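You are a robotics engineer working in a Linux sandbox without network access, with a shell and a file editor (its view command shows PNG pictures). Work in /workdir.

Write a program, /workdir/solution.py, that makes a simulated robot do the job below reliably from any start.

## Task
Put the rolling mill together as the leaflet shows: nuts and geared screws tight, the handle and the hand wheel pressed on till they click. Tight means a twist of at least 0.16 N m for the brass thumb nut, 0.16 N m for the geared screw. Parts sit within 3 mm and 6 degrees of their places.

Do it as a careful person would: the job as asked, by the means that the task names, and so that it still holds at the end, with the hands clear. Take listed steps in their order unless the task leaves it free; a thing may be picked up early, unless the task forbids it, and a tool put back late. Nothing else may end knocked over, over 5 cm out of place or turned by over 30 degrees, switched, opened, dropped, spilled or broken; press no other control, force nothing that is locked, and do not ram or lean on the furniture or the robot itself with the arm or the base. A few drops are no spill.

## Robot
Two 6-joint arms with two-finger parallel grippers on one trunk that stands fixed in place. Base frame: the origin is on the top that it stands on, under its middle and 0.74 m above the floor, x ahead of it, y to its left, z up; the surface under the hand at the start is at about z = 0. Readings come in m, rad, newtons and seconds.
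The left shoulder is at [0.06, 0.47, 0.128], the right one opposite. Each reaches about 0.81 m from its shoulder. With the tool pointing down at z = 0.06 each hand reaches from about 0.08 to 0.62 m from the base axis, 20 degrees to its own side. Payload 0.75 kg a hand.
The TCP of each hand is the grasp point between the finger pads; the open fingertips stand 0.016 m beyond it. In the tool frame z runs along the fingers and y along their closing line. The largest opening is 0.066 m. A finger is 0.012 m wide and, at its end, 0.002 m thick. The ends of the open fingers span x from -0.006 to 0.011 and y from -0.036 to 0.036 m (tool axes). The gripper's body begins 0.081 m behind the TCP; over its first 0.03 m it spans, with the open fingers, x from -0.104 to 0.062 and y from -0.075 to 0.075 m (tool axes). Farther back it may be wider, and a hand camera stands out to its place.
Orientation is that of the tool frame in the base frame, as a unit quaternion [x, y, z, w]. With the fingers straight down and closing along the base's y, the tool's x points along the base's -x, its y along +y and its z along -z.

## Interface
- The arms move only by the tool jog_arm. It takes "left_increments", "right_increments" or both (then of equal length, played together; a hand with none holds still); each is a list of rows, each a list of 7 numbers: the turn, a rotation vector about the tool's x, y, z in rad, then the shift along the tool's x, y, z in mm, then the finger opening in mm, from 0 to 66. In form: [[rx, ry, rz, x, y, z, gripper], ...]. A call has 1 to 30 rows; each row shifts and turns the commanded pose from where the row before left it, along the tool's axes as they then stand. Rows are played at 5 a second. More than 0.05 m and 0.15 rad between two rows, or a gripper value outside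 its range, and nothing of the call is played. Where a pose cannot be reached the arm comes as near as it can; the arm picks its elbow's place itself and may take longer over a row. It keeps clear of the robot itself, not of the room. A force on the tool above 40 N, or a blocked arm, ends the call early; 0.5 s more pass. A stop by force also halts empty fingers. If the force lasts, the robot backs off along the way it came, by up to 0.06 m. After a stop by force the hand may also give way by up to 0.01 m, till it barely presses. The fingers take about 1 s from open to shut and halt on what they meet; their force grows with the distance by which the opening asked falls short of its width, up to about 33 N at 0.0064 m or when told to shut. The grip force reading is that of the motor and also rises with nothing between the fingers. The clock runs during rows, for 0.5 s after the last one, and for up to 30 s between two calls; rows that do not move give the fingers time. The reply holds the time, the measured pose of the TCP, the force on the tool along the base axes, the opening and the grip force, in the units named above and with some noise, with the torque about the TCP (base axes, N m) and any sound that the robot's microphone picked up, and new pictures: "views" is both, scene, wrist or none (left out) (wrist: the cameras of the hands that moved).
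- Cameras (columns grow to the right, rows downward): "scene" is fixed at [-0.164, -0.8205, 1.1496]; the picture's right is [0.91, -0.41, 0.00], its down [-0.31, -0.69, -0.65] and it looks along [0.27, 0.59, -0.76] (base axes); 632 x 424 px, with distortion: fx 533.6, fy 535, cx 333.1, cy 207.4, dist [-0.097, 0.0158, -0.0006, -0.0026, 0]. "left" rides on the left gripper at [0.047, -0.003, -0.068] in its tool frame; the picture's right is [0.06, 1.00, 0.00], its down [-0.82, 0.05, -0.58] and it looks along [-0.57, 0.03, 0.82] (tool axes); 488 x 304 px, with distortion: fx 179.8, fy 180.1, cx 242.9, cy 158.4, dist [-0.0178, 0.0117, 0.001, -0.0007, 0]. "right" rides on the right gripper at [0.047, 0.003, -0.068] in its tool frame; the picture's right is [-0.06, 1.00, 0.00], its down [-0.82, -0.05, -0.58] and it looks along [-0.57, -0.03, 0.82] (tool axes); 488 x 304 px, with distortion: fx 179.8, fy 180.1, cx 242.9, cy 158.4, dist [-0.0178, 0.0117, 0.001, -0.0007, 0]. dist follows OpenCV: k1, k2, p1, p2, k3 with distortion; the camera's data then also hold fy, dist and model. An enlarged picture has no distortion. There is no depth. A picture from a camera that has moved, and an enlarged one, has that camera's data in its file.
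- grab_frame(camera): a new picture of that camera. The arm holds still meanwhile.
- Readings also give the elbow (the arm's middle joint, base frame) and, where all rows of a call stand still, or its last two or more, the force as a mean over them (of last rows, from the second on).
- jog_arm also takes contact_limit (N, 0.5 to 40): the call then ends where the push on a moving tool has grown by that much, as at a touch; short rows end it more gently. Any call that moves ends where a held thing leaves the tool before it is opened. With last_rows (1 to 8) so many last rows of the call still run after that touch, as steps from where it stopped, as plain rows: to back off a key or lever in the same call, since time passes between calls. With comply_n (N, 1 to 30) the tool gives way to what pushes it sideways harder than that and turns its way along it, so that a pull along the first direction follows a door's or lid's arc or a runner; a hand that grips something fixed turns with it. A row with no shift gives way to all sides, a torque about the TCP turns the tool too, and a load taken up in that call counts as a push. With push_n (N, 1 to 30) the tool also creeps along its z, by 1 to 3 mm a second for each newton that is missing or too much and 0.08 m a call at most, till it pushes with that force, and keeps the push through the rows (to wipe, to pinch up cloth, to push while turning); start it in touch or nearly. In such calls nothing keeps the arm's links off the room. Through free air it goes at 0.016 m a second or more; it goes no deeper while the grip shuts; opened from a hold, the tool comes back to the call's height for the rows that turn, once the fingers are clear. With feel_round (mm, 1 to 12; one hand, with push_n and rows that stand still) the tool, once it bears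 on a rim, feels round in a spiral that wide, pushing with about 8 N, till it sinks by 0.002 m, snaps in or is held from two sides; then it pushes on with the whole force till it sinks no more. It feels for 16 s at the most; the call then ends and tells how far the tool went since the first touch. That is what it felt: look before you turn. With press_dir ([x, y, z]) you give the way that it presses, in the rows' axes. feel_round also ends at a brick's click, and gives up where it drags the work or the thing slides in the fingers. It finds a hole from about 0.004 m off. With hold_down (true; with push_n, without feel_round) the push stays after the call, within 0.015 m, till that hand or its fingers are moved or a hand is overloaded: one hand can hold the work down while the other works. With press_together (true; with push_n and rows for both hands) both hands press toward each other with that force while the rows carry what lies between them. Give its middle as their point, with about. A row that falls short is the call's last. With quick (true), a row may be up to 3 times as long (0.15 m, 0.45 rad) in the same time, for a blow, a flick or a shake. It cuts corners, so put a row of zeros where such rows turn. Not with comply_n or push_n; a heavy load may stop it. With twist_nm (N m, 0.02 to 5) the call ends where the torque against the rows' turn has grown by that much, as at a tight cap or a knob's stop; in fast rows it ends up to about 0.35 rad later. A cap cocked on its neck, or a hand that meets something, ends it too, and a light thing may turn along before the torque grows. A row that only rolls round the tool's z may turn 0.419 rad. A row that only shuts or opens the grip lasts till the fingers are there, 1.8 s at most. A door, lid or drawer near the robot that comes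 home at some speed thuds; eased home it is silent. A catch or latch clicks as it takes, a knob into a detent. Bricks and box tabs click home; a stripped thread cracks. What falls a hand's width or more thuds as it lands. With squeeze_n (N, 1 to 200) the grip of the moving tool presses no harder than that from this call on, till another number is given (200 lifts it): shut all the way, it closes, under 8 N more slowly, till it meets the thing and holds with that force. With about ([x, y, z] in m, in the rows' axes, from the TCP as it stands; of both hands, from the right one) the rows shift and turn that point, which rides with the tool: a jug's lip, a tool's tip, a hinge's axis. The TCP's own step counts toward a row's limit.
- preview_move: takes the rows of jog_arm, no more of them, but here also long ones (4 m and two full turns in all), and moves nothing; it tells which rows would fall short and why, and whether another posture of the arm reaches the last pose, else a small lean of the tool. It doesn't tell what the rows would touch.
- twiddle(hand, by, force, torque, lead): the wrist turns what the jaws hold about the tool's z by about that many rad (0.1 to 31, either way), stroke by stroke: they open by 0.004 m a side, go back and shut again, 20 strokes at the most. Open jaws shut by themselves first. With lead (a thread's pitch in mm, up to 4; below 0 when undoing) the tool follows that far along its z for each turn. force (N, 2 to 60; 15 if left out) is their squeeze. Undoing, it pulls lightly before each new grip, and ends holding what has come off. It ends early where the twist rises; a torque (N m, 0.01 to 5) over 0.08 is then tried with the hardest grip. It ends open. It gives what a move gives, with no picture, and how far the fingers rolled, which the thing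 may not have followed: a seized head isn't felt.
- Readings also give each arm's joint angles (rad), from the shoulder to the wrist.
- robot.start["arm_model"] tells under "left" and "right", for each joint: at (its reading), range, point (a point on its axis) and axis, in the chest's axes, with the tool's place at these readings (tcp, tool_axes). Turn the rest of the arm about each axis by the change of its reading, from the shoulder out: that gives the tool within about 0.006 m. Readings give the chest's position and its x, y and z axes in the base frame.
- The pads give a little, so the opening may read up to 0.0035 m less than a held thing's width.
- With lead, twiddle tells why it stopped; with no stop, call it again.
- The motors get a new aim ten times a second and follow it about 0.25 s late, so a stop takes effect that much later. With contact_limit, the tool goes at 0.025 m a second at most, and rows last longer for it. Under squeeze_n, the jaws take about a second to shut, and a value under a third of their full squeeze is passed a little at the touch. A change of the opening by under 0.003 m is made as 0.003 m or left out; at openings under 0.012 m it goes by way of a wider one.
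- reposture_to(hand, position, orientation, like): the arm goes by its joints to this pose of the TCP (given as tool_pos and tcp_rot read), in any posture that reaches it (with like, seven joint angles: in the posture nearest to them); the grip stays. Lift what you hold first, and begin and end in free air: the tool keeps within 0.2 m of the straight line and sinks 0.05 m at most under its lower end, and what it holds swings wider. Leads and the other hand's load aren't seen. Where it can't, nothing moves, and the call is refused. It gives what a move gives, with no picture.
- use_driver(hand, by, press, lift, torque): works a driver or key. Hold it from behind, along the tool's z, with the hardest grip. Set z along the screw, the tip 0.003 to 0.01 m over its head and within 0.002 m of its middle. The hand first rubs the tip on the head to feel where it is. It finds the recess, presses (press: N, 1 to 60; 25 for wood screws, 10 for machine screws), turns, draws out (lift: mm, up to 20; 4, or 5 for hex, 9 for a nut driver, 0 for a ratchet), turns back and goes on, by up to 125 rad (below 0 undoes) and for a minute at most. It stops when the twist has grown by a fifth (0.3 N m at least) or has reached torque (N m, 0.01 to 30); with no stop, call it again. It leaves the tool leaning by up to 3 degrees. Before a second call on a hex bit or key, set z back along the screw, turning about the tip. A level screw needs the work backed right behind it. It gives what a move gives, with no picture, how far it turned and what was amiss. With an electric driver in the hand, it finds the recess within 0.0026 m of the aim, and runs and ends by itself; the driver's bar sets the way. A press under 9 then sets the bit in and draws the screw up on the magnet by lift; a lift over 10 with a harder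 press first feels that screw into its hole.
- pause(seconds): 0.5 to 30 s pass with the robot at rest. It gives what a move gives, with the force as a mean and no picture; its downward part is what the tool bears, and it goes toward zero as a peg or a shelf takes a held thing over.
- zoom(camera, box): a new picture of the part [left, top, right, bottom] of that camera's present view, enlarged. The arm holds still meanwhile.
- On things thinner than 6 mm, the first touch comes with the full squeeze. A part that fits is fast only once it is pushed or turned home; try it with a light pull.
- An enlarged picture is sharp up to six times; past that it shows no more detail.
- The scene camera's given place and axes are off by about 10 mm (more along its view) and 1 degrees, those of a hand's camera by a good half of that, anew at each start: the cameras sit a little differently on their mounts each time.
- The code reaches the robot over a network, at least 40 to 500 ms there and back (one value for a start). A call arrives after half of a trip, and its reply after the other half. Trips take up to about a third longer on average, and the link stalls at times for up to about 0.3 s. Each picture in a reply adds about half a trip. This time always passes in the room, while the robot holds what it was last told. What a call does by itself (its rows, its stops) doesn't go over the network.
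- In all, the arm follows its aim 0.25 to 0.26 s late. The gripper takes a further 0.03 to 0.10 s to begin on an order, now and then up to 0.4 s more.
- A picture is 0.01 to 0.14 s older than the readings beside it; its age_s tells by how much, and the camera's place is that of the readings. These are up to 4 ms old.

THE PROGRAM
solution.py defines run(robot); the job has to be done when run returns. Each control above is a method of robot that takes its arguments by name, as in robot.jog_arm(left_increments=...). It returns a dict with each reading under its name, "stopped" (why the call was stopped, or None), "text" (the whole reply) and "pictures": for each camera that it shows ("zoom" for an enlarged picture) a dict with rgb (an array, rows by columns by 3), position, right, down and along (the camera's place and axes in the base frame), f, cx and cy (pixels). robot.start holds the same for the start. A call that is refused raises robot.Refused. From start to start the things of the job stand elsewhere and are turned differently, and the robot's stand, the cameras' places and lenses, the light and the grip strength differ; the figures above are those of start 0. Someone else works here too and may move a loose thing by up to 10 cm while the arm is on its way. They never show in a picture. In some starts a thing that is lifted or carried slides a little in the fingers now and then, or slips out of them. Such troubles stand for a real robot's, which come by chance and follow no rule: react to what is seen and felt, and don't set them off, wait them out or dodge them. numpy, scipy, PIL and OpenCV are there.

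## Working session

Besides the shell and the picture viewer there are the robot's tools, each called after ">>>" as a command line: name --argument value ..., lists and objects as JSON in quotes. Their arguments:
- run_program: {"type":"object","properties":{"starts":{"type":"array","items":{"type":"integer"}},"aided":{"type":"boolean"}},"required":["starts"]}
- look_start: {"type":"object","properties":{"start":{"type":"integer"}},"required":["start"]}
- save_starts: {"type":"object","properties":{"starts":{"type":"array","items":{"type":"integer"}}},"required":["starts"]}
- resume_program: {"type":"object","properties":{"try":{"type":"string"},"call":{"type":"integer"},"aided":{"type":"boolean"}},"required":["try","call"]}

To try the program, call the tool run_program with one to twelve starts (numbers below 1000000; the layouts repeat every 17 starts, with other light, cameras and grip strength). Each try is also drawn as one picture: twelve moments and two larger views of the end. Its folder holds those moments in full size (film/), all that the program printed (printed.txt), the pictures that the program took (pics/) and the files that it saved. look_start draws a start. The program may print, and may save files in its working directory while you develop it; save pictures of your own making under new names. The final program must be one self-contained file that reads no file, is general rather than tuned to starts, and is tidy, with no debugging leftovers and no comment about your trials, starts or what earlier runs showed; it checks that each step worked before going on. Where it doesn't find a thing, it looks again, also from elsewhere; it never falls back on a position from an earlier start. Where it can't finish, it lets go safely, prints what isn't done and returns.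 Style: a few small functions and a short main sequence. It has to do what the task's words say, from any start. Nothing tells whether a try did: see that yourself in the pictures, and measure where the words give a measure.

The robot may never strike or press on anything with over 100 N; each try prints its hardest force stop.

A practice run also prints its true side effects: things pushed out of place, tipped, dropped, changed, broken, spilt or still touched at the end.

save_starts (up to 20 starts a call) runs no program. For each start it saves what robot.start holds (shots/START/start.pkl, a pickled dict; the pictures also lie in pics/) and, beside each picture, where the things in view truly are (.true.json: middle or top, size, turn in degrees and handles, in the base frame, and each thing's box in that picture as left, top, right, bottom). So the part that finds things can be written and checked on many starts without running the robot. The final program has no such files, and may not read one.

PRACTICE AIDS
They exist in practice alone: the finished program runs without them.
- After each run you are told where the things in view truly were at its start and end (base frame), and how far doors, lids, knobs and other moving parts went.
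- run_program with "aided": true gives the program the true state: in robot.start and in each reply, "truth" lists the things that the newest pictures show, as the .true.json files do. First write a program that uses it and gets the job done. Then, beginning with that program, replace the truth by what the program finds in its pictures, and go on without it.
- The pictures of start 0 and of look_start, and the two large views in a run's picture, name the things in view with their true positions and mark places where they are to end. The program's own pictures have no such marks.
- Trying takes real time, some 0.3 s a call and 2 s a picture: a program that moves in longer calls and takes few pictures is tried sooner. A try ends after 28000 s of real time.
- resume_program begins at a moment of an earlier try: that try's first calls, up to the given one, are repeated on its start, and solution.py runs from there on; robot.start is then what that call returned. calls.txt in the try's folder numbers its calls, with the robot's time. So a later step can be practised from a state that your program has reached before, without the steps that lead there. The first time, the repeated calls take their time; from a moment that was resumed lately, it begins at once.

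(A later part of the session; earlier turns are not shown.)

```bash
cd /workdir/dev; cat grasp.py world.py steps.py
```

```text
# ---------------------------------------------------------------- ways to hold a part

# where the fingers pinch: the point, the closing line, the width there and how far the fingertips go past the point
PINCHES = {
    SHORT: [((0, 0, 12), X, 29.2, 3), ((11.5, 0, 11), Y, 44, 4)],
    TALL: [((0, 0, 24), X, 29.2, 3), ((11.5, 0, 17.5), Y, 44, 4)],
    BLACK: [((0, 0, 12.5), X, 29.2, 3), ((11.5, 0, 9), Y, 44, 4)],
    PLAIN: [((0, 0, -6), X, 32, 6)],
    GROOVED: [((0, 0, -8), X, 32, 6)],
    TABLE: [((0, 0, 60), X, 53.6, 3), ((0, 9, 60), X, 53.6, 3), ((0, 0, 35), Y, 16, 4), ((0, 0, 35), X, 16, 4)],
    GUARD: [((0, 0, 90), Y, 44, 4), ((0, 0, 55), Y, 44, 4)],
    BRIDGE: [((0, 0, 20), X, 16.1, 6), ((0, 0, 20), Y, 16.1, 6)],
    WASHER: [((0, 0, 1), X, 18, 2.5)],
    NUT: [((0, 0, 9.5), X, 21.6, 5)],
    SCREW: [((0, 0, 46.5), X, 46.6, 5.5)],
    GEAR: [((0, 0, 17), X, 17.2, 3.5), ((0, 0, 5.5), X, 46.6, 3)],
    HANDLE: [((0, 0, 5.5), X, 17, 4), ((0, 0, 19), Y, 17, 5), ((17, 0, 19), Z, 11.8, 3.5), ((-17, 0, 19), Z, 11.8, 3.5)],
    WHEEL: [((0, 0, 16), X, 57, 5)]}
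REGRASP, RISKS = 3.0, {SCREW: 15, WASHER: 40, TABLE: 1.5, PLAIN: 15, GROOVED: 15, HANDLE: 3}  # the cost of setting a part down


class Grasp:
    """`tool` is the tool's pose in the part's axes; `slant` is the angle between the fingers and the part's axis."""

    def __init__(self, kind, pinch, rank, degrees, sign):
        point, closing, self.width, bite = pinch
        start = -Z if closing[2] == 0 else Y
        way = spin(closing, degrees)[:3, :3] @ start
        self.kind, self.slant = kind, angle(way, -Z)
        self.tool = pose(point, np.c_[np.cross(sign * closing, way), sign * closing, way]) @ shift(-2.5, 0, bite - 16)
        self.cost = 0.3 * rank

    def possible(self):
        return hand_shape(round(self.width + 3)).gap(self.kind.shape, inv(self.tool), 2) > 0.3


@functools.lru_cache(None)
def grasps(kind):
    return [Grasp(kind, pinch, rank, degrees, sign) for rank, pinch in enumerate(PINCHES[kind])
            for degrees in np.arange(-180, 180, 7.5) for sign in ((1, -1) if kind.turn else (1,))]


@functools.lru_cache(None)
def symmetries(kind):
    turned = [spin(Z, degrees) for degrees in range(0, 360, kind.turn or 10)]
    middle = pose(kind.shape.ball[0] * Z)
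    return np.array(turned + [T @ middle @ spin(X, 180) @ inv(middle) for T in turned if kind.flips])


class Place:
    """A pose at which a part is taken or let go. It leaves along `way`, must be reached at all these `heights`
    along it, and may be let go between the two heights of `drop`."""

    def __init__(self, cell, thing, where, way=Z, heights=(0, 35), drop=(0, 0), slant=180):
        self.cell, self.thing, self.way, self.heights, self.drop = cell, thing, way, heights, drop
        self.pose, self.grasps, self.checked = where, grasps(thing.kind), {}
        self.tools = where @ symmetries(thing.kind) @ np.array([grasp.tool for grasp in self.grasps])[:, None]
        able = (self.tools[..., 2, 2] < 0.15) & np.array([grasp.slant <= slant for grasp in self.grasps])[:, None]
        able &= (self.tools[..., 2, :] @ HAND_CORNERS.T).min(-1) > 4
        self.costs = {arm: np.full(able.shape, np.inf) for arm in cell.arms}
        for arm in cell.arms:
            self.costs[arm][able] = np.max([arm.effort(pose(way * h) @ self.tools[able]) for h in heights], axis=0)

    def option(self, arm, g):
        """The cheapest free way to use a grasp here: (cost, tool pose, opening, height of letting go), or an endless cost."""
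        if (arm, g) not in self.checked:
            costs, best = self.costs[arm][g], (np.inf,)
            for s in np.argsort(costs)[:24:max(1, len(costs) // 12)]:
                if costs[s] < best[0] - 0.3 and self.grasps[g].possible:
                    best = min(best, self.free(self.tools[g, s], self.grasps[g], costs[s]), key=lambda each: each[0])
            self.checked[arm, g] = best
        return self.checked[arm, g]

    def free(self, tool, grasp, cost):
        room = lambda height, opening: self.cell.room(pose(self.way * height) @ tool, opening, skip=self.thing, most=8)
        for play in (16, 8):
            opening = min(grasp.width + play, OPEN)
            for height in np.unique(np.linspace(self.drop[0], self.drop[1], 4)) if room(self.drop[1], opening) > 1.5 else ():
                least = room(height, opening)
                if least > 1.5 and all(room(h, opening) > 2.5 for h in (height + 15, height + 30, self.heights[-1])):
                    return cost + (8 - least) / 6 + (height - self.drop[0]) / 8 + (16 - play) / 16, tool, opening, height
        return np.inf,

    def best_costs(self, arm):
        """For each grasp what it costs here, as far as that has been checked."""
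        return np.array([self.checked.get((arm, g), (cost,))[0] for g, cost in enumerate(self.costs[arm].min(1))])


class Carry:
    """One hand takes a part at one place and lets it go at another; `take` and `put` are options of these places."""

    def __init__(self, source, target, arm, g):
        self.arm, self.grasp, self.g, self.source, self.target = arm, source.grasps[g], g, source, target
        self.put = target.option(arm, g)
        self.take = source.option(arm, g) if self.put[0] < np.inf else self.put
        self.cost = self.take[0] + self.put[0] + self.grasp.cost


def bounds(source, target):
    """For each arm and grasp, what carrying a part between two places costs at least."""
    return np.array([source.best_costs(arm) + target.best_costs(arm) for arm in source.costs]) + [grasp.cost for grasp in source.grasps]


def direct(source, target, limit=np.inf):
    """The cheapest carry from one place to another that costs less than the limit, or None."""
    best, least = None, bounds(source, target)
    for n, g in zip(*np.unravel_index(np.argsort(least, axis=None), least.shape)):
        if least[n, g] >= limit - 0.3:
            break
        carry = Carry(source, target, source.cell.arms[n], g)
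        if carry.cost < limit:
            best, limit = carry, carry.cost
    return best


def free_spots(cell, thing):
    """Places on the bare table with room for a part: some that both arms reach well and some near the part."""
    grid = np.array([(x, y, 5.0) for x in range(110, 490, 15) for y in range(-330, 340, 15)])
    room = np.min([-other.kind.shape.depth(apply(inv(other.pose), grid)) for other in cell.things
                   if other is not thing and other.seat is None], axis=0) - min(np.ptp(thing.kind.shape.bounds, axis=0).max() / 2, 70)
    stretch = np.max([np.linalg.norm((grid - shoulder(side))[:, :2], axis=1) for side in (1, -1)], axis=0)
    spots = []
    for cost in [stretch] * 4 + [np.linalg.norm(grid - thing.middle, axis=1)] * 2:
        k = np.argmin(cost - 2 * np.minimum(room, 50) + 1e4 * (room < 12))
        spots += [grid[k, :2]] * bool(room[k] >= 12)
        room = np.where(np.linalg.norm(grid - grid[k], axis=1) < 40, 0, room)
    return spots


def plan(cell, thing, target):
    """The first carry on the cheapest way to the target: straight there, or by way of the table."""
    source, kind = Place(cell, thing, thing.pose), thing.kind
    best = direct(source, target)
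    limit = (best.cost if best else 60.0) - REGRASP
    if limit > 1:
        stops = [Place(cell, thing, shift(*spot) @ spin(Z, heading) @ rest) for spot in free_spots(cell, thing)
                 for rest in kind.rests for heading in kind.headings(rest, 30)]
        risk = {stop: RISKS.get(kind, 0) if stop.pose[2, 2] > 0.999 else 2 for stop in stops}
        for _ in range(10):
            least = {stop: bounds(source, stop).min() + bounds(stop, target).min() + risk[stop] for stop in stops}
            stop = min(stops, key=least.get, default=None)
            if stop is None or least[stop] > limit - 0.5:
                break
            stops.remove(stop)
            there = direct(source, stop, limit)
            onward = there and direct(stop, target, limit - there.cost - risk[stop])
            if onward:
                best, limit = there, there.cost + onward.cost + risk[stop]
    return best


# ---------------------------------------------------------------- the work place

class Cell:
    """The arms and what is known of the things. `mill` is the frame together with the parts that are seated in it."""

    def __init__(self, robot):
        self.arms = [Arm(robot, 'left'), Arm(robot, 'right')]
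        self.calibration = Calibration(self.arms)
        self.things, self.boards, self.frame, self.mill = [Thing(ROBOT, np.eye(4))], [], None, FRAME

    def place_mill(self, where):
        self.frame.pose = where
        for thing in self.things:
            if thing.seat is not None:
                thing.pose = where @ thing.seat

    def rebuild_mill(self):
        shape = Shape(2.0).add(FRAME.shape, np.eye(4))
        for thing in self.things:
            if thing.seat is not None:
                shape.add(thing.kind.rough, thing.seat)
        self.mill = Kind('mill', shape, None, 360)

    def loose(self):
        """The things that are neither part of the mill nor in a hand."""
        return [thing for thing in self.things if thing.seat is None and thing.grip is None and thing is not self.frame]

    def near(self, point, skip=None, reach=60.0):
        """The things that may hide something at this point."""
        return [thing for thing in self.things if thing is not skip and thing.grip is None and thing.kind is not ROBOT and
                np.linalg.norm(thing.middle - point) < thing.kind.shape.ball[1] + reach]

    def room(self, tool, opening, skip=None, most=25.0, load=None):
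        """How far the hand and its load stay from the table, from all things and from where the robot lets no finger go."""
        fingers = apply(tool, [(0, a * (opening / 2 + 10), -40) for a in (-1, 1)])
        for x, y, radius, top in ((0, 0, 88, 130), (60, 470, 141, 170), (60, -470, 141, 170)):
            most = min(most, np.maximum(np.hypot(*(fingers[:, :2] - (x, y)).T) - radius, fingers[:, 2] - top).min())
        for shape, T in [(hand_shape(round(opening)), tool)] + ([(load.kind.shape, tool @ load.grip)] if load else []):
            low, back = (shape.skin @ T[2, :3]).min() + T[2, 3], inv(T)
            most = min(most, low)
            for thing in self.things:
                if thing is not skip and thing.grip is None and thing.middle[2] + thing.kind.shape.ball[1] + most > low:
                    most = shape.gap(thing.kind.shape, back @ thing.pose, most)
        return most

    def route(self, arm, goal, level):
        """A way to the goal at this height, and by how much it comes too near to anything."""
        stations = [arm.tool] + [arm.eased(shift(z=level - T[2, 3]) @ T) for T in (arm.tool, goal) if T[2, 3] < level - 10] + [goal]
        path = np.vstack([arm.sweep(a, b) for a, b in zip(stations, stations[1:])])
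        tools = np.vstack([[arm.tool], forward(path + arm.errors[:6], arm.side)[0]])
        rooms = np.array([self.room(T, arm.width if arm.held else arm.opening, load=arm.held) for T in tools])
        needs = [rooms[k] - 2 + 0.25 * np.linalg.norm(tools[:, :3, 3] - tools[k, :3, 3], axis=1) for k in (0, -1)]
        return path, (np.minimum(np.minimum(*needs), 22) - rooms).max()

    def travel(self, arm, goal):
        """Go to a pose in free air, over whatever stands between, with the other arm out of the way."""
        for other in self.arms:
            if other is not arm and not other.parked:
                self.park(other)
        self.fly(arm, goal)

    def fly(self, arm, goal):
        far, best = np.linalg.norm(goal[:2, 3] - arm.tool[:2, 3]) > 60, (None, np.inf)
        for level in (130 * far, 180, 220, 260, 300, 350):
            best = min(best, self.route(arm, goal, level), key=lambda each: each[1])
            if best[1] <= 0:
                break
        arm.parked = False
        return arm.follow(best[0], rest=1)

    def park(self, arm):
        self.fly(arm, look_poses(arm, (260, 400 * arm.side, 0), 365, headings=(0,), slopes=(0, -10, 10))[0])
        arm.parked = True

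    def view_from_best(self, arm, thing, distance=165):
        """Go to a pose nearby from which much of a thing shows."""
        poses = look_poses(arm, thing.middle, distance + thing.kind.shape.ball[1] - 25, range(-180, 180, 20))
        costs = 0.1 * np.abs((arm.joints(poses) - arm.q) * [4, 4, 3, 1, 1, 0.6]).sum(1) + 0.03 * arm.effort(poses)
        best, others = (-np.inf, None), self.near(thing.middle, thing)
        for k in np.argsort(costs)[:30]:
            back = inv(poses[k] @ arm.mount)
            if 1 - costs[k] > best[0] and self.room(poses[k], arm.opening) > 15:
                hiding = [arm.fingers()] + [(other.kind.shape, back @ other.pose) for other in others]
                shown = [len(View.any().edges(thing.kind.rough, back @ thing.pose, each, 100)[0]) for each in (hiding, ())]
                best = max(best, (shown[0] / max(shown[1], 1) - costs[k], poses[k]), key=lambda each: each[0])
        if best[1] is not None:
            self.travel(arm, best[1])

    def picture(self, arm, things, margin=8.0):
        """An enlarged picture of these things, with a margin in mm."""
        points = np.vstack([apply(inv(arm.mount) @ thing.grip if thing is arm.held else inv(arm.camera) @ thing.pose, thing.kind.shape.skin)
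                            for thing in things])
        return arm.zoom_on(points, 3 + 180 * margin / points[:, 2].mean())

    def hand(self, arm):
        """What the hand hides from its camera."""
        return [arm.fingers()] + ([(arm.held.kind.shape, inv(arm.mount) @ arm.held.grip)] if arm.held else [])

    def see_mill(self, arm, view):
        """Measure where the mill stands as this arm sees it from here; whether it was found."""
        seen, covariance = self.calibration.expect(arm, True)
        got, info, self.frame.share = track(view, self.mill, seen, covariance + spread((1.5, 1.5, 1), (0.3, 0.3, 0.6)), self.hand(arm), 10)
        if self.frame.share > 0.4:
            if not arm.held:
                self.calibration.learn(arm, got, info, True)
            self.place_mill(arm.camera @ got)
        return self.frame.share > 0.4

    def see_load(self, arm, view):
        """Measure how the part sits in the fingers; whether it is there."""
        thing, tool = arm.held, inv(arm.mount)
        covariance = carry(spread((2.5, 0.5, 2.5), (2, 6, 2)), inv(thing.grip) @ shift(2.5, 0, 12))
        seen, _, thing.share = track(view, thing.kind, tool @ thing.grip, covariance, [arm.fingers()], 7)
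        if thing.share > 0.4:
            thing.grip = arm.mount @ seen
        return thing.share > 0.4

    def see_part(self, arm, thing, view, mm=3.0, degrees=3.0):
        """Measure a part that should be within a few `mm` of where it is known to be; whether it is there."""
        others = self.hand(arm) + view.blockers(self.near(thing.middle, thing))[1:]
        seen, _, thing.share = track(view, thing.kind, inv(arm.camera) @ thing.pose, lying(thing.kind, thing.pose, mm, degrees), others, 3 * mm)
        if thing.share > 0.42:
            thing.pose = arm.camera @ seen
        return thing.share > 0.42


# ---------------------------------------------------------------- the leaflet

class Step:
    """A part and its seat in the frame's axes. It comes in along `way`, meets its first narrow place `entry` mm
    before the seat, and may be let go `drop` mm before it. `host` is the kind of part that it goes onto."""

    def __init__(self, kind, seat, entry, drop=(0, 0), host=None, way=Z):
        self.kind, self.seat, self.entry, self.drop, self.host, self.way = kind, seat, entry, drop, host, way
        self.thing = None

    def place(self, cell, thing):
        frame = cell.frame.pose
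        return Place(cell, thing, frame @ self.seat, frame[:3, :3] @ self.way, (0, self.entry + 8), self.drop)


ENDS, LYING = (-1, 1), spin(Y, 90)
STEPS = [*[Step(SHORT, shift(48 * a, 0, 33.3), 83.5, drop=(14, 18)) for a in ENDS],
         Step(PLAIN, shift(z=55.3) @ LYING, 17),
         *[Step(TALL, shift(48 * a, 0, 55.3), 61.5, drop=(0, 6)) for a in ENDS],
         Step(GROOVED, shift(z=90.3) @ LYING, 17),
         *[Step(BLACK, shift(48 * a, 0, 90.3), 26.5, drop=(8, 12)) for a in ENDS],
         Step(TABLE, shift(0, -42.2, 13), 13.6),
         Step(GUARD, shift(-75, 0, 13), 13),
         Step(BRIDGE, shift(z=116.8), 29),
         *[Step(WASHER, shift(48 * a, 26 * a, 126.7), 19, drop=(3, 9)) for a in ENDS],
         *[Step(NUT, shift(48 * a, 26 * a, 128.7), 17) for a in ENDS],
         *[Step(SCREW, shift(48 * a, 0, 107.5), 19, host=BRIDGE) for a in ENDS],
         Step(GEAR, shift(z=148.6), 10, host=BRIDGE),
         Step(HANDLE, shift(z=167.6), 11, drop=(3, 9), host=GEAR),
         Step(WHEEL, shift(70, 0, 55.3) @ LYING, 18.5, host=PLAIN, way=X)]
```

```bash
cd /workdir/dev; cat plan.py harness.py x1.py x2.py dry.py tp.py lib.py mock.py sv.py
```

```text
# ---------------------------------------------------------------- taking and putting

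def identify(cell, arm, thing):
    """Make sure from close by what a part is and how it lies; whether it is as it was believed to be."""
    view, old = cell.picture(arm, [thing], 22), Thing(thing.kind, thing.pose)
    kinds = (SHORT, TALL) if thing.kind in (SHORT, TALL) else (thing.kind,)
    found = recognise(view, kinds, thing, cell.near(thing.middle, thing), cell.boards)
    say('  identify', thing.kind.name, found and (found.kind.name, round(found.share, 2), found.middle - thing.middle, round(angle(found.pose[:3, 2], Z))))
    if not found or found.share < 0.45:
        cell.things.remove(thing)
        return False
    thing.kind, thing.sure = found.kind, True
    thing.pose = unspun(found.kind, nearest(found.pose @ symmetries(found.kind), old.pose), old.pose)
    return thing.kind is old.kind and angle_between(thing.pose, old.pose) < 6 and np.linalg.norm(thing.middle - old.middle) < 8


def pick(cell, carry):
    """Take the part and lift it; whether it is in the hand."""
    arm, thing = carry.arm, carry.source.thing
    hold, arm.opening = inv(thing.pose) @ carry.take[1], carry.take[2]
    cell.travel(arm, arm.eased(thing.pose @ hold @ shift(z=-65)))
    if not (thing.sure or identify(cell, arm, thing)):
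        return False
    arm.go(arm.eased(thing.pose @ hold @ shift(z=-25)), within=3)
    if not cell.see_part(arm, thing, cell.picture(arm, [thing], 10)):
        thing.sure = False
        raise Mishap(f'the {thing.kind.name} is not where it was')
    arm.go(thing.pose @ hold, within=1.3, tries=3, pace=10)
    say('  at part', round(thing.share, 2), dif(thing.pose @ hold, arm.tool), arm.force)
    if arm.off(thing.pose @ hold) > 4:
        raise Mishap(f'the hand does not get to the {thing.kind.name}')
    grip, thing.sure = inv(arm.tool) @ thing.pose, False
    arm.grip(0.0, rest=2)
    say('  gripped', round(arm.width, 2), 'of', carry.grasp.width, 'force', arm.reply[arm.name + '_finger_force'])
    if abs(arm.width - carry.grasp.width + 0.5) > 3:
        raise Mishap(f'the fingers missed the {thing.kind.name}')
    thing.grip, arm.held = shift(y=-apply(grip @ hold, (2.5, 0, 13))[1]) @ grip, thing
    arm.hold = arm.width
    arm.go(shift(z=40) @ arm.tool, tries=1, pace=15)
    before = thing.grip
    seen = cell.see_load(arm, cell.picture(arm, [thing]))
    say('  in hand', seen, round(thing.share, 2), round(arm.width, 2), dif(before, thing.grip))
    return True


def let_go(arm, opening):
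    thing, arm.held = arm.held, None
    thing.pose, thing.grip = arm.tool @ thing.grip, None
    arm.grip(opening, rest=2)


def set_down(cell, carry):
    """Stand the part on the table, to take it anew."""
    arm, thing = carry.arm, carry.arm.held
    where = carry.put[1] @ inv(carry.grasp.tool)
    cell.travel(arm, arm.eased(shift(z=45) @ where @ inv(thing.grip)))
    cell.see_load(arm, cell.picture(arm, [thing]))
    arm.go(shift(z=8) @ where @ inv(thing.grip), pace=15)
    arm.go(shift(z=-4) @ where @ inv(thing.grip), tries=1, pace=4)
    say('  set down', dif(where, arm.tool @ thing.grip), arm.force)
    let_go(arm, carry.put[2])
    thing.pose = where
    arm.go(arm.eased(arm.tool @ shift(z=-55)), tries=1, pace=20)


class Fitting:
    """A held part on its way into its seat."""

    def __init__(self, cell, carry, step):
        self.cell, self.arm, self.thing, self.step = cell, carry.arm, carry.arm.held, step
        self.seat = step.seat @ inv(carry.target.pose) @ carry.put[1] @ inv(carry.grasp.tool)

    def aim(self, height):
        return self.cell.frame.pose @ pose(self.step.way * height) @ self.seat @ inv(self.thing.grip)

    @property
    def offset(self):
        """From the seat to the part, in the frame's axes."""
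        return (inv(self.cell.frame.pose) @ self.arm.tool @ self.thing.grip)[:3, 3] - self.seat[:3, 3]

    @property
    def height(self):
        return self.offset @ self.step.way

    def approach(self):
        over = 160 - apply(self.seat, self.thing.kind.shape.skin)[:, 2].min() if self.step.way is Z else 0
        self.cell.travel(self.arm, self.arm.eased(self.aim(max(over, self.step.entry + 25))))

    def look(self):
        cell, arm = self.cell, self.arm
        f0, g0 = cell.frame.pose, self.thing.grip
        ok = cell.see_mill(arm, cell.picture(arm, [cell.frame], 0)), cell.see_load(arm, cell.picture(arm, [self.thing]))
        say('  look', ok, 'mill', round(cell.frame.share, 2), dif(f0, cell.frame.pose), 'load', round(self.thing.share, 2), dif(g0, self.thing.grip))

    def line_up(self):
        """Hold the part just before its first narrow place, as exactly as the camera and the joints allow."""
        self.arm.go(self.aim(self.step.entry + 9), within=2.5, pace=15)
        self.look()
        for _ in range(4):
            self.arm.go(self.aim(self.step.entry + 3), tries=1, pace=5)
            say('  fine', self.offset, angle_between(self.aim(0), self.arm.tool).round(2))
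            if np.linalg.norm(np.cross(self.offset, self.step.way)) < 0.5 and angle_between(self.aim(0), self.arm.tool) < 0.6:
                break

    def enter(self):
        """Get the part past its first narrow place; whether that worked."""
        depth = min(7, self.step.entry - 2)
        self.arm.go(self.aim(self.step.entry - depth), tries=1, pace=3)
        say('  down', self.offset, 'entry', self.step.entry, self.arm.force)
        if self.height > self.step.entry - 3:
            way = -self.arm.tool[:3, :3].T @ self.cell.frame.pose[:3, :3] @ self.step.way
            self.arm.jog([np.zeros(6)] * 2, push_n=6, feel_round=3, press_dir=[float(v) for v in way])
            say('  felt', self.offset, self.arm.force)
        return self.height < self.step.entry - 3

    def lower(self, height):
        for _ in range(3):
            if self.height > height + 1.5:
                self.arm.go(self.aim(height - 1), tries=1, pace=8, contact_limit=8)
                say('  lower', self.offset, 'to', height, self.arm.force)
        return self.height < height + 4


def insert(cell, carry, step):
    fitting, arm = Fitting(cell, carry, step), carry.arm
    fitting.approach()
    for _ in range(4):
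        fitting.line_up()
        if fitting.enter() and fitting.lower(carry.put[3]):
            break
    else:
        raise Mishap(f'the {step.kind.name} does not go in')
    let_go(arm, carry.put[2])
    fitting.thing.pose = cell.frame.pose @ fitting.seat
    arm.go(arm.eased(pose(cell.frame.pose[:3, :3] @ step.way * (step.entry + 8 - carry.put[3])) @ arm.tool), tries=1, pace=15)
    return fitting.seat


def confirm(cell, arm, thing, seat):
    """Look whether a part sits in its seat; if so, it is part of the mill from now on."""
    cell.view_from_best(arm, thing)
    cell.see_mill(arm, cell.picture(arm, [cell.frame], 0))
    thing.pose = cell.frame.pose @ seat
    seen = cell.see_part(arm, thing, cell.picture(arm, [thing], 12), 2)
    say('  confirm', seen, round(thing.share, 2), (inv(cell.frame.pose) @ thing.pose)[:3, 3] - seat[:3, 3], angle_between(cell.frame.pose @ seat, thing.pose).round(1))
    thing.seat = inv(cell.frame.pose) @ thing.pose
    cell.rebuild_mill()
    return seen


def install(cell, step):
    for _ in range(7):
        things = [thing for thing in cell.loose() if thing.kind is step.kind]
        if not things:
            say('none known'); return False
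        thing = min(things, key=lambda each: (not each.sure, np.linalg.norm(each.middle - apply(cell.frame.pose, step.seat[:3, 3]))))
        target = step.place(cell, thing)
        carry = plan(cell, thing, target)
        if not carry:
            say('no plan'); return False
        say('PLAN', thing.kind.name, thing.middle.round(), carry.arm.name, round(carry.cost, 1), 'w', carry.grasp.width, 'tilt', round(angle(carry.take[1][:3, 2], -Z)), round(angle(carry.put[1][:3, 2], -Z)), 'drop', carry.put[3], 'direct' if carry.target is target else carry.target.pose[:3, 3])
        if not pick(cell, carry):
            continue
        if carry.target is not target:
            set_down(cell, carry)
        elif confirm(cell, carry.arm, thing, insert(cell, carry, step)):
            step.thing = thing
            return True
        else:
            return False
    return False


import pickle, time, os, re, glob
np.set_printoptions(precision=2, suppress=True, linewidth=200)
OUT = open('out.txt', 'w', buffering=1)
CALLS, SIM, VIEWS = [0], [0.0], [0]
def say(*a): print(f'[{CALLS[0]} {SIM[0]:.0f}s v{VIEWS[0]}]', *a, file=OUT)
def dif(A, B):
    s = step_of(inv(A) @ B); return np.r_[s[:3], np.degrees(s[3:])].round(1)
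START = int((re.findall(r'start(\d+)', os.getcwd()) or [os.environ.get('START', 0)])[0])
class Proxy:
    def __init__(s, robot): s.robot, s.start, s.Refused = robot, robot.start, robot.Refused
    def __getattr__(s, name):
        def call(**k):
            r = getattr(s.robot, name)(**k); CALLS[0] += 1
            SIM[0] = r.get('time', SIM[0])
            if r.get('stopped') or name not in ('jog_arm', 'zoom') or 'push_n' in k or 'sound' in r:
                say('   >', name, r.get('stopped'), '|', ' '.join(l for l in r['text'].split('\n') if not re.match(r'(time|left_|right_|chest)', l))[:420])
            return r
        return call
os.makedirs('views', exist_ok=True)
LAST = []
def flush_view():
    for v, n in LAST:
        im = (255 * (v.rgb / 255) ** 0.7).astype(np.uint8); im = cv2.resize(im, None, fx=1.5, fy=1.5, interpolation=cv2.INTER_CUBIC)
        for k, (name, shape, seen, share, others) in enumerate(v.drawn):
            P, _ = v.edges(shape, seen, others, 500)
            for u in v.project(apply(seen, P)): cv2.circle(im, tuple(int(round(((a + .5) * 1.5 - .5) * 16)) for a in u), 13, (0, 255, 0), -1, cv2.LINE_AA, 4)
            cv2.putText(im, f'{n} {name} {share:.2f}', (4, 16 + 16 * k), 0, .5, (255, 0, 255), 1, cv2.LINE_AA)
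        if not v.drawn: cv2.putText(im, f'{n}', (4, 16), 0, .5, (255, 0, 255), 1, cv2.LINE_AA)
        cv2.imwrite(f'views/{n:03d}.jpg', im[..., ::-1])
        pickle.dump(dict(png=cv2.imencode('.png', v.rgb)[1], f=v.f, cx=v.centre[0], cy=v.centre[1], q=v.q, errors=v.errors, side=v.arm.side, width=v.width,
                         drawn=[(d[0], d[2], d[3]) for d in v.drawn], world=v.world), open(f'views/{n:03d}.pkl', 'wb'))
    LAST.clear()
CELL = []
def world_of(cell): return [(t.kind.name, t.pose, t.seat, t.grip) for t in cell.things]
_zoom = Arm.zoom
def _logzoom(self, box):
    flush_view(); v = _zoom(self, box); VIEWS[0] += 1
    v.drawn, v.errors, v.world = [], self.errors.copy(), world_of(CELL[0]) if CELL else None
    LAST.append((v, VIEWS[0])); return v
Arm.zoom = _logzoom
_track = track
def track(view, kind, seen, covariance, others, reach):
    r = _track(view, kind, seen, covariance, others, reach)
    view.drawn.append((kind.name, kind.look, r[0], r[2], others)); return r
_recognise = recognise
def recognise(view, kinds, middle, hiding, *a, **k):
    t = _recognise(view, kinds, middle, hiding, *a, **k); view.drawn.clear()
    if t: view.drawn.append(('? ' + t.kind.name, t.kind.look, inv(view.camera) @ t.pose, t.share, view.blockers(hiding)))
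    return t
KK = {k.name: k for k in PARTS + (FRAME, LEAFLET, ROLLER_BOARD, PARTS_BOARD, ROBOT)}
def checkpoint(cell, name):
    pickle.dump(dict(calls=CALLS[0], state=cell.calibration.state, cov=cell.calibration.covariance, world=world_of(cell),
                     arms=[(a.slack, a.opening, a.parked, a.held and cell.things.index(a.held)) for a in cell.arms],
                     steps=[s.thing and cell.things.index(s.thing) for s in STEPS]), open(f'cp_{name}.pkl', 'wb'))
    say('checkpoint', name)
def restore(robot, path=None):
    cell = Cell(Proxy(robot)); CELL.append(cell); cal = cell.calibration
    if path:
        c = pickle.load(open(path, 'rb')); CALLS[0] = c['calls']; cell.things = []
        for name, T, seat, grip in c['world']:
            cell.things.append(Thing(KK[name], T)); cell.things[-1].seat, cell.things[-1].grip = seat, grip
        for a, (slack, opening, parked, held) in zip(cell.arms, c['arms']): a.slack, a.opening, a.parked, a.held = slack, opening, parked, held and cell.things[held]
        for a in cell.arms: a.hold = a.width
        for s, i in zip(STEPS, c['steps']): s.thing = i and cell.things[i]
    else:
        c = pickle.load(open(sorted(glob.glob(f'/workdir/runs/01[01]_start{START}'))[-1] + '/extra.pkl', 'rb'))
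        cell.things += [Thing(KK[a], b) for a, b, _ in pickle.load(open(f'/workdir/dev/world{START}.pkl', 'rb'))]
    cal.state, cal.covariance = c['state'], c['cov']
    for a in cell.arms: a.errors = cal.state[cal.block(a)]
    cell.frame = [t for t in cell.things if t.kind is FRAME][0]; cell.boards = [t for t in cell.things if t.kind in (ROLLER_BOARD, PARTS_BOARD)]
    cell.rebuild_mill()
    return cell


def work(cell, which):
    try:
        for k in which:
            t = time.process_time()
            if not install(cell, STEPS[k]): say('FAILED', k); break
            checkpoint(cell, k); say('cpu', round(time.process_time() - t, 1))
    except Mishap as e:
        say('MISHAP', e); checkpoint(cell, 'mishap'); cell.arms[0].zoom([0, 0, 488, 304]); cell.arms[1].zoom([0, 0, 488, 304])
    finally:
        flush_view()


def run(robot):
    work(restore(robot), range(13))
def run(robot):
    arm = Arm(robot, 'left'); now = forward(arm.q, 1)[0]
    def probe(tag, poses):
        rows, last = [], now
        for G in poses:
            st = step_of(inv(last) @ G); last = G
            rows.append([*map(float, st[3:]), *map(float, st[:3]), 40.0])
        t = robot.preview_move(left_increments=rows)['text']
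        m = re.search(r'\(row (\d+): ([^;]*)', t)
        if not m: say(tag, t[:60]); return
        T = poses[max(0, int(m.group(1)) - 2)]; P = apply(T, hand_shape(40).skin); c = tag[0]
        r = np.hypot(*(P[:, :2] - c).T)
        say(tag[1:], m.group(1), m.group(2)[-18:], 'tcp r', round(np.hypot(*(T[:2, 3] - c))), 'q', backward(T, 1)[0][1:3], [int(r[(P[:, 2] > a) & (P[:, 2] <= b)].min(initial=999)) for a, b in ((0, 40), (40, 90), (90, 140), (140, 190), (190, 260), (260, 500))])
    for z in (18, 80, 160):
        for roll, tilt in ((0, 0), (0, 20), (45, 0), (90, 0), (90, 20), (150, 0)):
            R = spin(Y, tilt) @ spin(Z, roll) @ DOWN
            probe(((60, 470), 'base', z, roll, tilt), [shift(330, 330, 240) @ spin(Z, roll / 2) @ DOWN, shift(330, 470, 200) @ R] + [shift(60 + r, 470, z) @ R for r in range(240, 60, -7)])
    for z in (18, 100, 200):
        for roll in (0, -90, -150):
            R = spin(Z, roll) @ DOWN
            probe(((0, 0), 'trunk', z, roll), [shift(300, 100, 240) @ spin(Z, roll / 2) @ DOWN, shift(250, 50, 200) @ R] + [shift(r * .9, r * .436, z) @ R for r in range(220, 40, -7)])
import sys,os
os.makedirs('/tmp/dry',exist_ok=True); os.chdir('/tmp/dry'); os.environ['START']=sys.argv[1]
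sys.path.insert(0,'/workdir/dev'); from mock import Mock
G={}; exec(compile(open('/workdir/solution.py').read().replace('np.array([2.7, 9.5, 6.2, 2.7, 3, 3.2]) / 1000','np.zeros(6)'),'solution.py','exec'),G)
_t=G['_track']; G['_track']=lambda v,k,seen,*a:(lambda r:(seen,r[1],0.8))(_t(v,k,seen,*a))
def rec(view,kinds,b,*a,**k):
    t=G['Thing'](b.kind,b.pose); t.share=.8; return t
G['_recognise']=rec
_p=G['pick']
def pick(cell,carry): M.width=carry.grasp.width; return _p(cell,carry)
G['pick']=pick
M=Mock(G,int(sys.argv[1]))
try: G['run'](M)
finally: print('\n'.join(l for l in open('out.txt').read().split('\n') if any(w in l for w in sys.argv[2:] or ['PLAN','FAIL','MISHAP','no plan'])))
from lib import *
def mkcell(n):
    c=Cell(FakeRobot(n)); W=pickle.load(open(f'/workdir/dev/world{n}.pkl','rb'))
    T=[Thing(KK[a],b) for a,b,_ in W]; c.things+=T; c.frame=T[0]; c.boards=T[1:3]
    st=pickle.load(open(rundir(n)+'/extra.pkl','rb'))['state']; c.arms[0].errors=st[:12]; c.arms[1].errors=st[12:24]
    return c
if __name__=='__main__':
  for n in map(int,sys.argv[1:]):
    c=mkcell(n); print('start',n,c.frame.pose[:2,3]); T0=time.time()
    for s in STEPS:
        t=time.time(); th=[x for x in c.loose() if x.kind is s.kind]
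        if not th: continue
        th=th[0]; txt=f'  {s.kind.name:15s} {th.middle.round()}'; worst=0
        for k in range(3):
            tg=s.place(c,th); p=plan(c,th,tg)
            if not p: txt+=' NONE'; worst=99; break
            txt+=f' | {p.arm.name[0]} c{p.cost:.1f} w{p.grasp.width:.0f} tilt {angle(p.take[1][:3,2],-Z):.0f}/{angle(p.put[1][:3,2],-Z):.0f} open {p.take[2]:.0f}/{p.put[2]:.0f} drop {p.put[3]:.0f}'
            worst+=p.cost
            if p.target is tg: break
            th.pose=p.target.pose; txt+=f' to {th.middle.round()}'
        if worst>float(os.environ.get('W',0)): print(txt,f'{time.time()-t:.1f}s')
        th.seat=s.seat; c.place_mill(c.frame.pose)
    print('  total',round(time.time()-T0))
import pickle, sys, json, time, os
sys.path.insert(0,'/workdir/dev')
exec(open('/workdir/dev/devlib.py').read())
for _f in ('kinem','parts','kinds','arm','calib','survey','sight','grasp','world','steps','plan'):
    if os.path.exists(f'/workdir/dev/{_f}.py'): exec(compile(open(f'/workdir/dev/{_f}.py').read(),_f+'.py','exec'))
class FakeRobot:
    def __init__(s,n=0): s.start=pickle.load(open(f'/workdir/shots/{n}/start.pkl','rb'))
import glob
def rundir(n): return sorted(glob.glob(f'/workdir/runs/01[01]_start{n}'))[-1]
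def load(n,tags=None,d=None):
    d=d or rundir(n); L=pickle.load(open(d+'/log.pkl','rb')); st=pickle.load(open(d+'/extra.pkl','rb'))['state']
    out=[]
    for e in L:
        if tags and e['tag'] not in tags: continue
        er=st[:12] if e['side']==1 else st[12:24]
        a=Arm.__new__(Arm); a.side=e['side']; a.errors=er; a.q=e['q']; a.width=e['width']
        v=View(e['pic'],a); v.side=e['side']; v.tag=e['tag']; v.fingers=v.blockers([])[0]; out.append(v)
    return out,shift(*st[24:26])@spin(Z,np.degrees(st[26]))
def ortho(v,x,y,z,k=2,T=np.eye(4),grid=20):
    gx,gy=np.meshgrid(np.arange(x[0],x[1],1/k),np.arange(y[0],y[1],1/k),indexing='ij')
    u=v.project(apply(inv(v.camera)@T,np.dstack([gx,gy,np.full_like(gx,z)]))).astype(np.float32)
    im=cv2.remap(v.rgb,u[...,0],u[...,1],cv2.INTER_CUBIC)
    if grid:
        for a in range(int(np.ceil(x[0]/grid))*grid,int(x[1]),grid):
            cv2.putText(im,str(a),(0,int((a-x[0])*k)+4),0,.35,(255,0,255),1)
            for b in range(int(np.ceil(y[0]/grid))*grid,int(y[1]),grid): cv2.circle(im,(int((b-y[0])*k),int((a-x[0])*k)),1,(255,0,255),-1)
        for b in range(int(np.ceil(y[0]/grid))*grid,int(y[1]),grid): cv2.putText(im,str(b),(int((b-y[0])*k)-12,9),0,.33,(255,0,255),1)
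    return im
def truth(n):
    seen={}
    for f in glob.glob(f'/workdir/shots/{n}/pics/*.true.json'):
        for t in json.load(open(f))['things']: seen[t['name'],tuple(t['centre'])]=t
    return list(seen.values())
KK={k.name:k for k in PARTS+(FRAME,LEAFLET,ROLLER_BOARD,PARTS_BOARD,ROBOT)}
def loadview(run,n):
    d=glob.glob(f'/workdir/runs/*{run.replace("_","_start")}')[0]; e=pickle.load(open(f'{d}/views/{n:03d}.pkl','rb'))
    a=Arm.__new__(Arm); a.side=e['side']; a.errors=e['errors']; a.q=e['q']; a.width=e['width']; a.held=None
    v=View(dict(rgb=cv2.imdecode(e['png'],1),f=e['f'],cx=e['cx'],cy=e['cy']),a); v.drawn=e['drawn']; v.things=[]
    for name,T,seat,grip in e['world'] or []:
        v.things.append(Thing(KK[name],T)); v.things[-1].seat,v.things[-1].grip=seat,grip
    return v
"""Kinematic stand-in for the robot, to catch plain programming errors."""
import pickle, numpy as np
class Mock:
    Refused=RuntimeError
    def __init__(s,G,n=0):
        s.G=G; s.start=pickle.load(open(f'/workdir/shots/{n}/start.pkl','rb')); s.r=dict(s.start); s.calls=0
    def jog_arm(s,**k):
        G=s.G; s.calls+=1; r=dict(s.r); r['stopped']=None; r['text']=''
        for name,side in (('left',1),('right',-1)):
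            rows=k.get(name+'_increments')
            if not rows: continue
            assert len(rows)<=30
            T=G['pose'](1000*np.array(r[name+'_tool_pos']),G['Rotation'].from_quat(r[name+'_tcp_rot']).as_matrix())
            for w in rows:
                assert np.linalg.norm(w[3:6])<=50 and np.linalg.norm(w[:3])<=.15 and 0<=w[6]<=66,w
                T=T@G['nudge'](np.r_[w[3:6],w[:3]])
            q=G['backward'](T,side)[0]
            r[name+'_tool_pos']=T[:3,3]/1000; r[name+'_tcp_rot']=G['Rotation'].from_matrix(T[:3,:3]).as_quat()
            r[name+'_joint angles']=np.insert(q,2,0); r[name+'_grip_width']=(w[6] or getattr(s,'width',0))/1000
        s.r=r; return r
    def zoom(s,camera,box):
        k=488/(box[2]-box[0]); rgb=np.random.randint(100,110,(308,488,3)).astype(np.uint8); rgb[140:160,230:260]=(20,40,120)
        return dict(pictures=dict(zoom=dict(rgb=rgb,f=180*k,cx=(243-box[0])*k,cy=(158-box[1])*k)))
"""sv.py RUNDIR cols scale n n n-m ... -> pics/m.png"""
import sys,cv2,glob
sys.path.insert(0,'/workdir/dev'); from showlog import sheet
ims=[];d=None
for a in sys.argv[3:]:
    if '_' in a: d=glob.glob(f'/workdir/runs/*{a.replace("_","_start")}')[0]; continue
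    r=[int(x) for x in a.split('-')]
    ims+=[im[...,::-1] for n in range(r[0],r[-1]+1) if (im:=cv2.imread(f'{d}/views/{n:03d}.jpg')) is not None]
sheet(ims,'/workdir/pics/m.png',int(sys.argv[1]),float(sys.argv[2]))
```

View /workdir/pics/leaf.png

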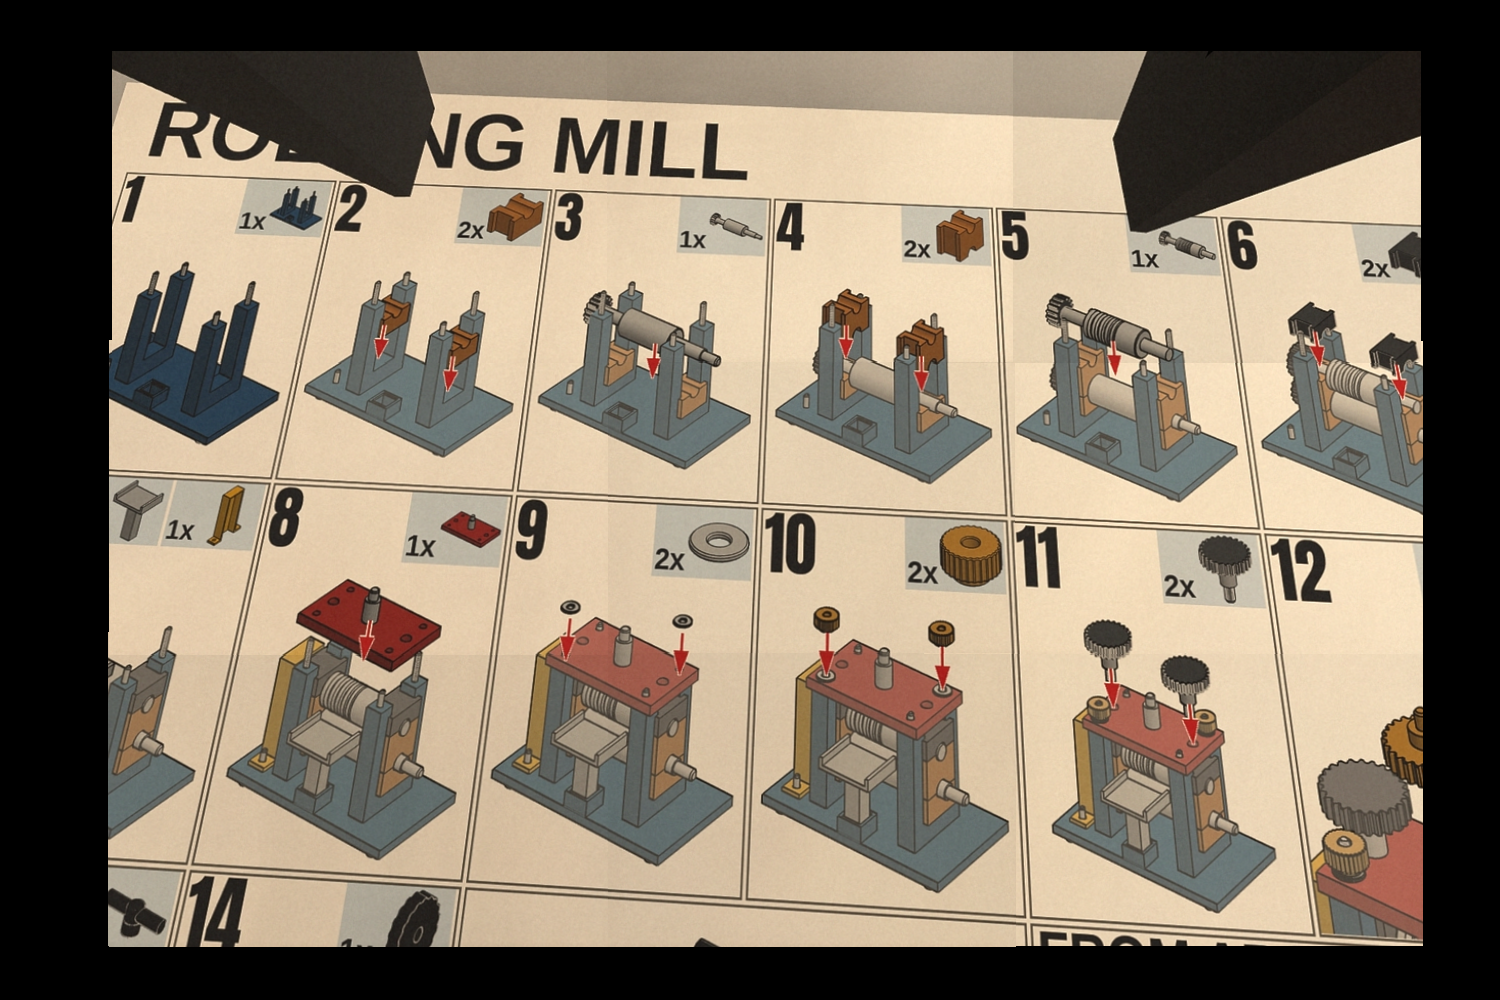

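```bash
cd /workdir; ls runs | tail -20; ls runs/016_start0; cat runs/016_start0/out.txt | cut -c1-220 | head -90
```

```text
011_start10
011_start11
011_start12
011_start13
011_start14
011_start2
011_start4
011_start7
011_start8
011_start9
012_start0
012_start4
012_start7
013_start0
013_start7
014_start0
015_start0
016_start0
016_start4
016_start7
calls.txt
cp_0.pkl
cp_1.pkl
cp_2.pkl
cp_3.pkl
cp_mishap.pkl
film
film.png
out.txt
pics
printed.txt
solution.py
views
[0 0s v0] PLAN short bearing [148. 169.  11.] left 0.7 w 29.2 tilt 7 8 drop 14.0 direct
[3 8s v1]   identify short bearing ('short bearing', 0.89, array([ 0.11, -0.5 , -0.87]), 0)
[8 17s v2]   at part 0.92 [ 0.9  0.6  0.6 -0.1 -0.1  0. ] [ 0.  -0.4 -2.8]
[9 18s v2]   gripped 28.8 of 29.2 force 33.2
[11 20s v3]   in hand True 0.92 28.8 [ 0.  -0.5 -0.6 -0.1  0.1  0.2]
[15 29s v5]   look (True, True) mill 0.78 [-0.4 -1.5 -0.  -0.  -0.  -0.1] load 0.94 [-0.  -0.  -0.1 -0.1  0.  -0. ]
[16 32s v5]   fine [ 0.24  0.1  86.42] 0.17
[17 34s v5]   down [-0.31  0.05 75.09] entry 83.5 [-0.2 -0.8  0.5]
[18 38s v5]    > jog_arm stopped in row 12 (left hand): the force on the tool changed by as much as was asked; the commanded pose now lies on the row's line, as far along as the tool got | left joints allow a turn about 
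[18 38s v5]   lower [-0.72 -0.1  16.59] to 14.0 [ 0.9 -1.6 -4.1]
[19 39s v5]   lower [-0.63 -0.06 16.65] to 14.0 [0.4 0.4 2.1]
[20 41s v5]   lower [-0.52 -0.08 16.65] to 14.0 [-3.1  6.1  5.1]
[24 46s v7]   confirm True 0.76 [-0.84 -0.3  -0.59] 0.2
[24 46s v7] checkpoint 0
[24 46s v7] cpu 2.1
[24 46s v7] PLAN short bearing [184. 520.  11.] left 0.7 w 44 tilt 0 0 drop 0.0 [110.  60.   0.]
[27 59s v8]   identify short bearing ('short bearing', 0.93, array([ 0.01,  1.83, -1.03]), 0)
[32 68s v9]   at part 0.94 [ 0.9  1.   1.5 -0.2  0.5  0.1] [-2.5 -1.5 -0.3]
[33 69s v9]   gripped 43.6 of 44 force 32.7
[35 71s v10]   in hand True 0.92 43.6 [-0.5 -0.1 -0.2  0.  -0.3  0.9]
[40 88s v11]   set down [-1.2  1.1 -0.5 -0.1  0.1 -0.2] [ 0.2  3.  15.8]
[42 92s v11] PLAN short bearing [110.  60.  11.] left 0.4 w 29.2 tilt 8 7 drop 14.0 direct
[45 104s v12]   identify short bearing ('short bearing', 0.87, array([-0.  ,  0.87, -0.69]), 0)
[48 111s v13]   at part 0.89 [-0.3 -0.4  2.3 -0.  -0.2  0.1] [-0.2 -1.   1.2]
[49 112s v13]   gripped 28.4 of 29.2 force 33.0
[51 114s v14]   in hand True 0.94 28.4 [ 0.   0.1  0.8 -0.  -0.1  0.2]
[56 128s v16]   look (True, True) mill 0.78 [ 0.4  0.3  0.6 -0.  -0.1 -0. ] load 0.96 [ 0.  -0.1 -0.1 -0.  -0.1 -0. ]
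[57 131s v16]   fine [ 0.11  0.55 86.54] 0.37
[58 132s v16]   fine [ 0.53 -0.36 86.34] 0.27
[59 134s v16]   fine [-0.75 -0.1  78.87] 0.36
[60 136s v16]   fine [-0.87  0.08 79.84] 0.3
[61 137s v16]   down [-0.75 -0.46 80.51] entry 83.5 [ 3.4 -5.9 -0.7]
[62 150s v16]    > jog_arm None | left joints allow a turn about the tool's z of: [4.189, -1.92]
[62 150s v16]   felt [ 0.29  0.8  13.72] [0.3 0.6 0.2]
[66 155s v18]   confirm True 0.91 [-0.54  1.43 -2.52] 1.2
[66 155s v18] checkpoint 1
[66 155s v18] cpu 6.0
[66 155s v18] PLAN plain roller [380. 306.  32.] left 0.5 w 32 tilt 8 7 drop 0.0 direct
[68 163s v19]   identify plain roller ('plain roller', 0.48, array([ 0.29,  0.05, -2.07]), 90)
[73 172s v20]   at part 0.58 [-0.8 -1.8  2.8  0.4 -0.  -0.1] [ 3.4 -2.7 -0.7]
[74 173s v20]   gripped 31.7 of 32 force 32.7
[76 175s v21]   in hand True 0.73 31.7 [-0.1  0.6  0.2 -0.1  0.  -0. ]
[80 184s v23]   look (True, True) mill 0.75 [-0.2  0.5  0.4  0.  -0.2 -0. ] load 0.79 [ 0.   0.1 -0.1  0.1  0.1  0. ]
[81 187s v23]   fine [-0.23  1.07 18.89] 0.26
[82 189s v23]   fine [-0.45  0.88 18.03] 0.22
[83 190s v23]   fine [-1.03 -0.69 18.72] 0.43
[84 192s v23]   fine [ 0.33  0.06 20.48] 0.25
[85 194s v23]   down [ 2.07  0.36 12.81] entry 17 [-1.7  0.8 -1.9]
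[86 195s v23]    > jog_arm stopped in row 3 (left hand): the force on the tool changed by as much as was asked; the commanded pose now lies on the row's line, as far along as the tool got | left joints allow a turn about
[86 195s v23]   lower [-0.5  -0.28  9.61] to 0.0 [-3.1  5.  -6.6]
[87 197s v23]    > jog_arm stopped in row 4 (left hand): the force on the tool changed by as much as was asked; the commanded pose now lies on the row's line, as far along as the tool got | left joints allow a turn about
[87 197s v23]   lower [0.74 1.41 5.37] to 0.0 [ 0.7 -0.9  2.6]
[88 199s v23]    > jog_arm stopped in row 4 (left hand): the force on the tool changed by as much as was asked; the commanded pose now lies on the row's line, as far along as the tool got | left joints allow a turn about
[88 199s v23]   lower [0.43 1.36 5.34] to 0.0 [ 1.  -1.2  2. ]
[92 202s v25]   look (True, True) mill 0.68 [-0.2 -0.  -0.2  0.   0.  -0.1] load 0.76 [ 0.   0.6 -0.  -5.   0.1  0. ]
[93 205s v25]   fine [ 1.12  0.41 28.36] 1.05
[94 207s v25]   fine [ 0.43  0.09 19.  ] 0.12
[95 209s v25]   down [ 0.09  1.58 11.58] entry 17 [ 0.2  0.  -4.5]
[96 211s v25]    > jog_arm stopped in row 5 (left hand): the force on the tool changed by as much as was asked; the commanded pose now lies on the row's line, as far along as the tool got | left joints allow a turn about
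[96 211s v25]   lower [ 0.7  -0.75  0.37] to 0.0 [ 1.5 -2.4  2.6]
[101 218s v27]   confirm True 0.7 [ 0.48 -0.28 -0.83] 0.5
[101 218s v27] checkpoint 2
[101 218s v27] cpu 1.9
[101 218s v27] PLAN tall bearing [405. 108.  17.] left 0.6 w 29.2 tilt 8 8 drop 0.0 direct
[103 222s v28]   identify tall bearing ('tall bearing', 0.96, array([ 0.55, -0.3 , -2.11]), 0)
[108 232s v29]   at part 0.93 [ 0.8 -0.2  1.5 -0.   0.4  0.1] [-2.3  1.5 -0.4]
[109 233s v29]   gripped 28.8 of 29.2 force 33.0
[111 235s v30]   in hand True 0.92 28.8 [ 0.   0.7 -0.2  0.2  0.  -0.2]
[116 245s v32]   look (True, True) mill 0.63 [ 0.4 -0.7  0.3 -0.   0.1  0.1] load 0.97 [ 0.1  0.   0.  -0.1 -0.1  0.1]
[117 248s v32]   fine [ 0.54 -0.86 63.51] 0.07
[118 250s v32]   fine [-0.64 -1.13 63.7 ] 0.42
[119 251s v32]   fine [-0.59  0.13 63.79] 0.2
[120 253s v32]   fine [ 0.41  0.66 64.  ] 0.13
[121 255s v32]   down [ 0.38  0.7  58.18] entry 61.5 [ 0.4  0.  12.8]
[122 259s v32]    > jog_arm stopped in row 13 (left hand): the force on the tool changed by as much as was asked; the commanded pose now lies on the row's line, as far along as the tool got | left joints allow a turn abo
[122 259s v32]   lower [ 0.24 -0.08 -1.03] to 0.0 [1.  2.3 0.4]
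[127 268s v34]   confirm True 0.93 [ 0.53  0.27 -1.24] 0.4
[127 268s v34] checkpoint 3
[127 268s v34] cpu 2.5
[127 268s v34] PLAN tall bearing [423. -38.  17.] left 1.0 w 44 tilt 15 15 drop 0.0 [110.   0.   0.]
[129 276s v35]   identify tall bearing ('tall bearing', 0.95, array([ 1.21,  0.39, -1.4 ]), 0)
[133 284s v36]   at part 0.9 [-0.6 -0.8 -0.3  0.  -0.   0.4] [-2.9  4.2  1. ]
[134 286s v36]   gripped 43.6 of 44 force 33.3
[135 288s v36]    > jog_arm stopped in row 6 (left hand): the held thing left the tool; the commanded pose is now the measured one | left joints allow a turn about the tool's z of: [2.443, -3.491] stopped in row 6 (left 
[135 288s v36] MISHAP the tall bearing slipped out of the fingers
[135 288s v36] checkpoint mishap
```

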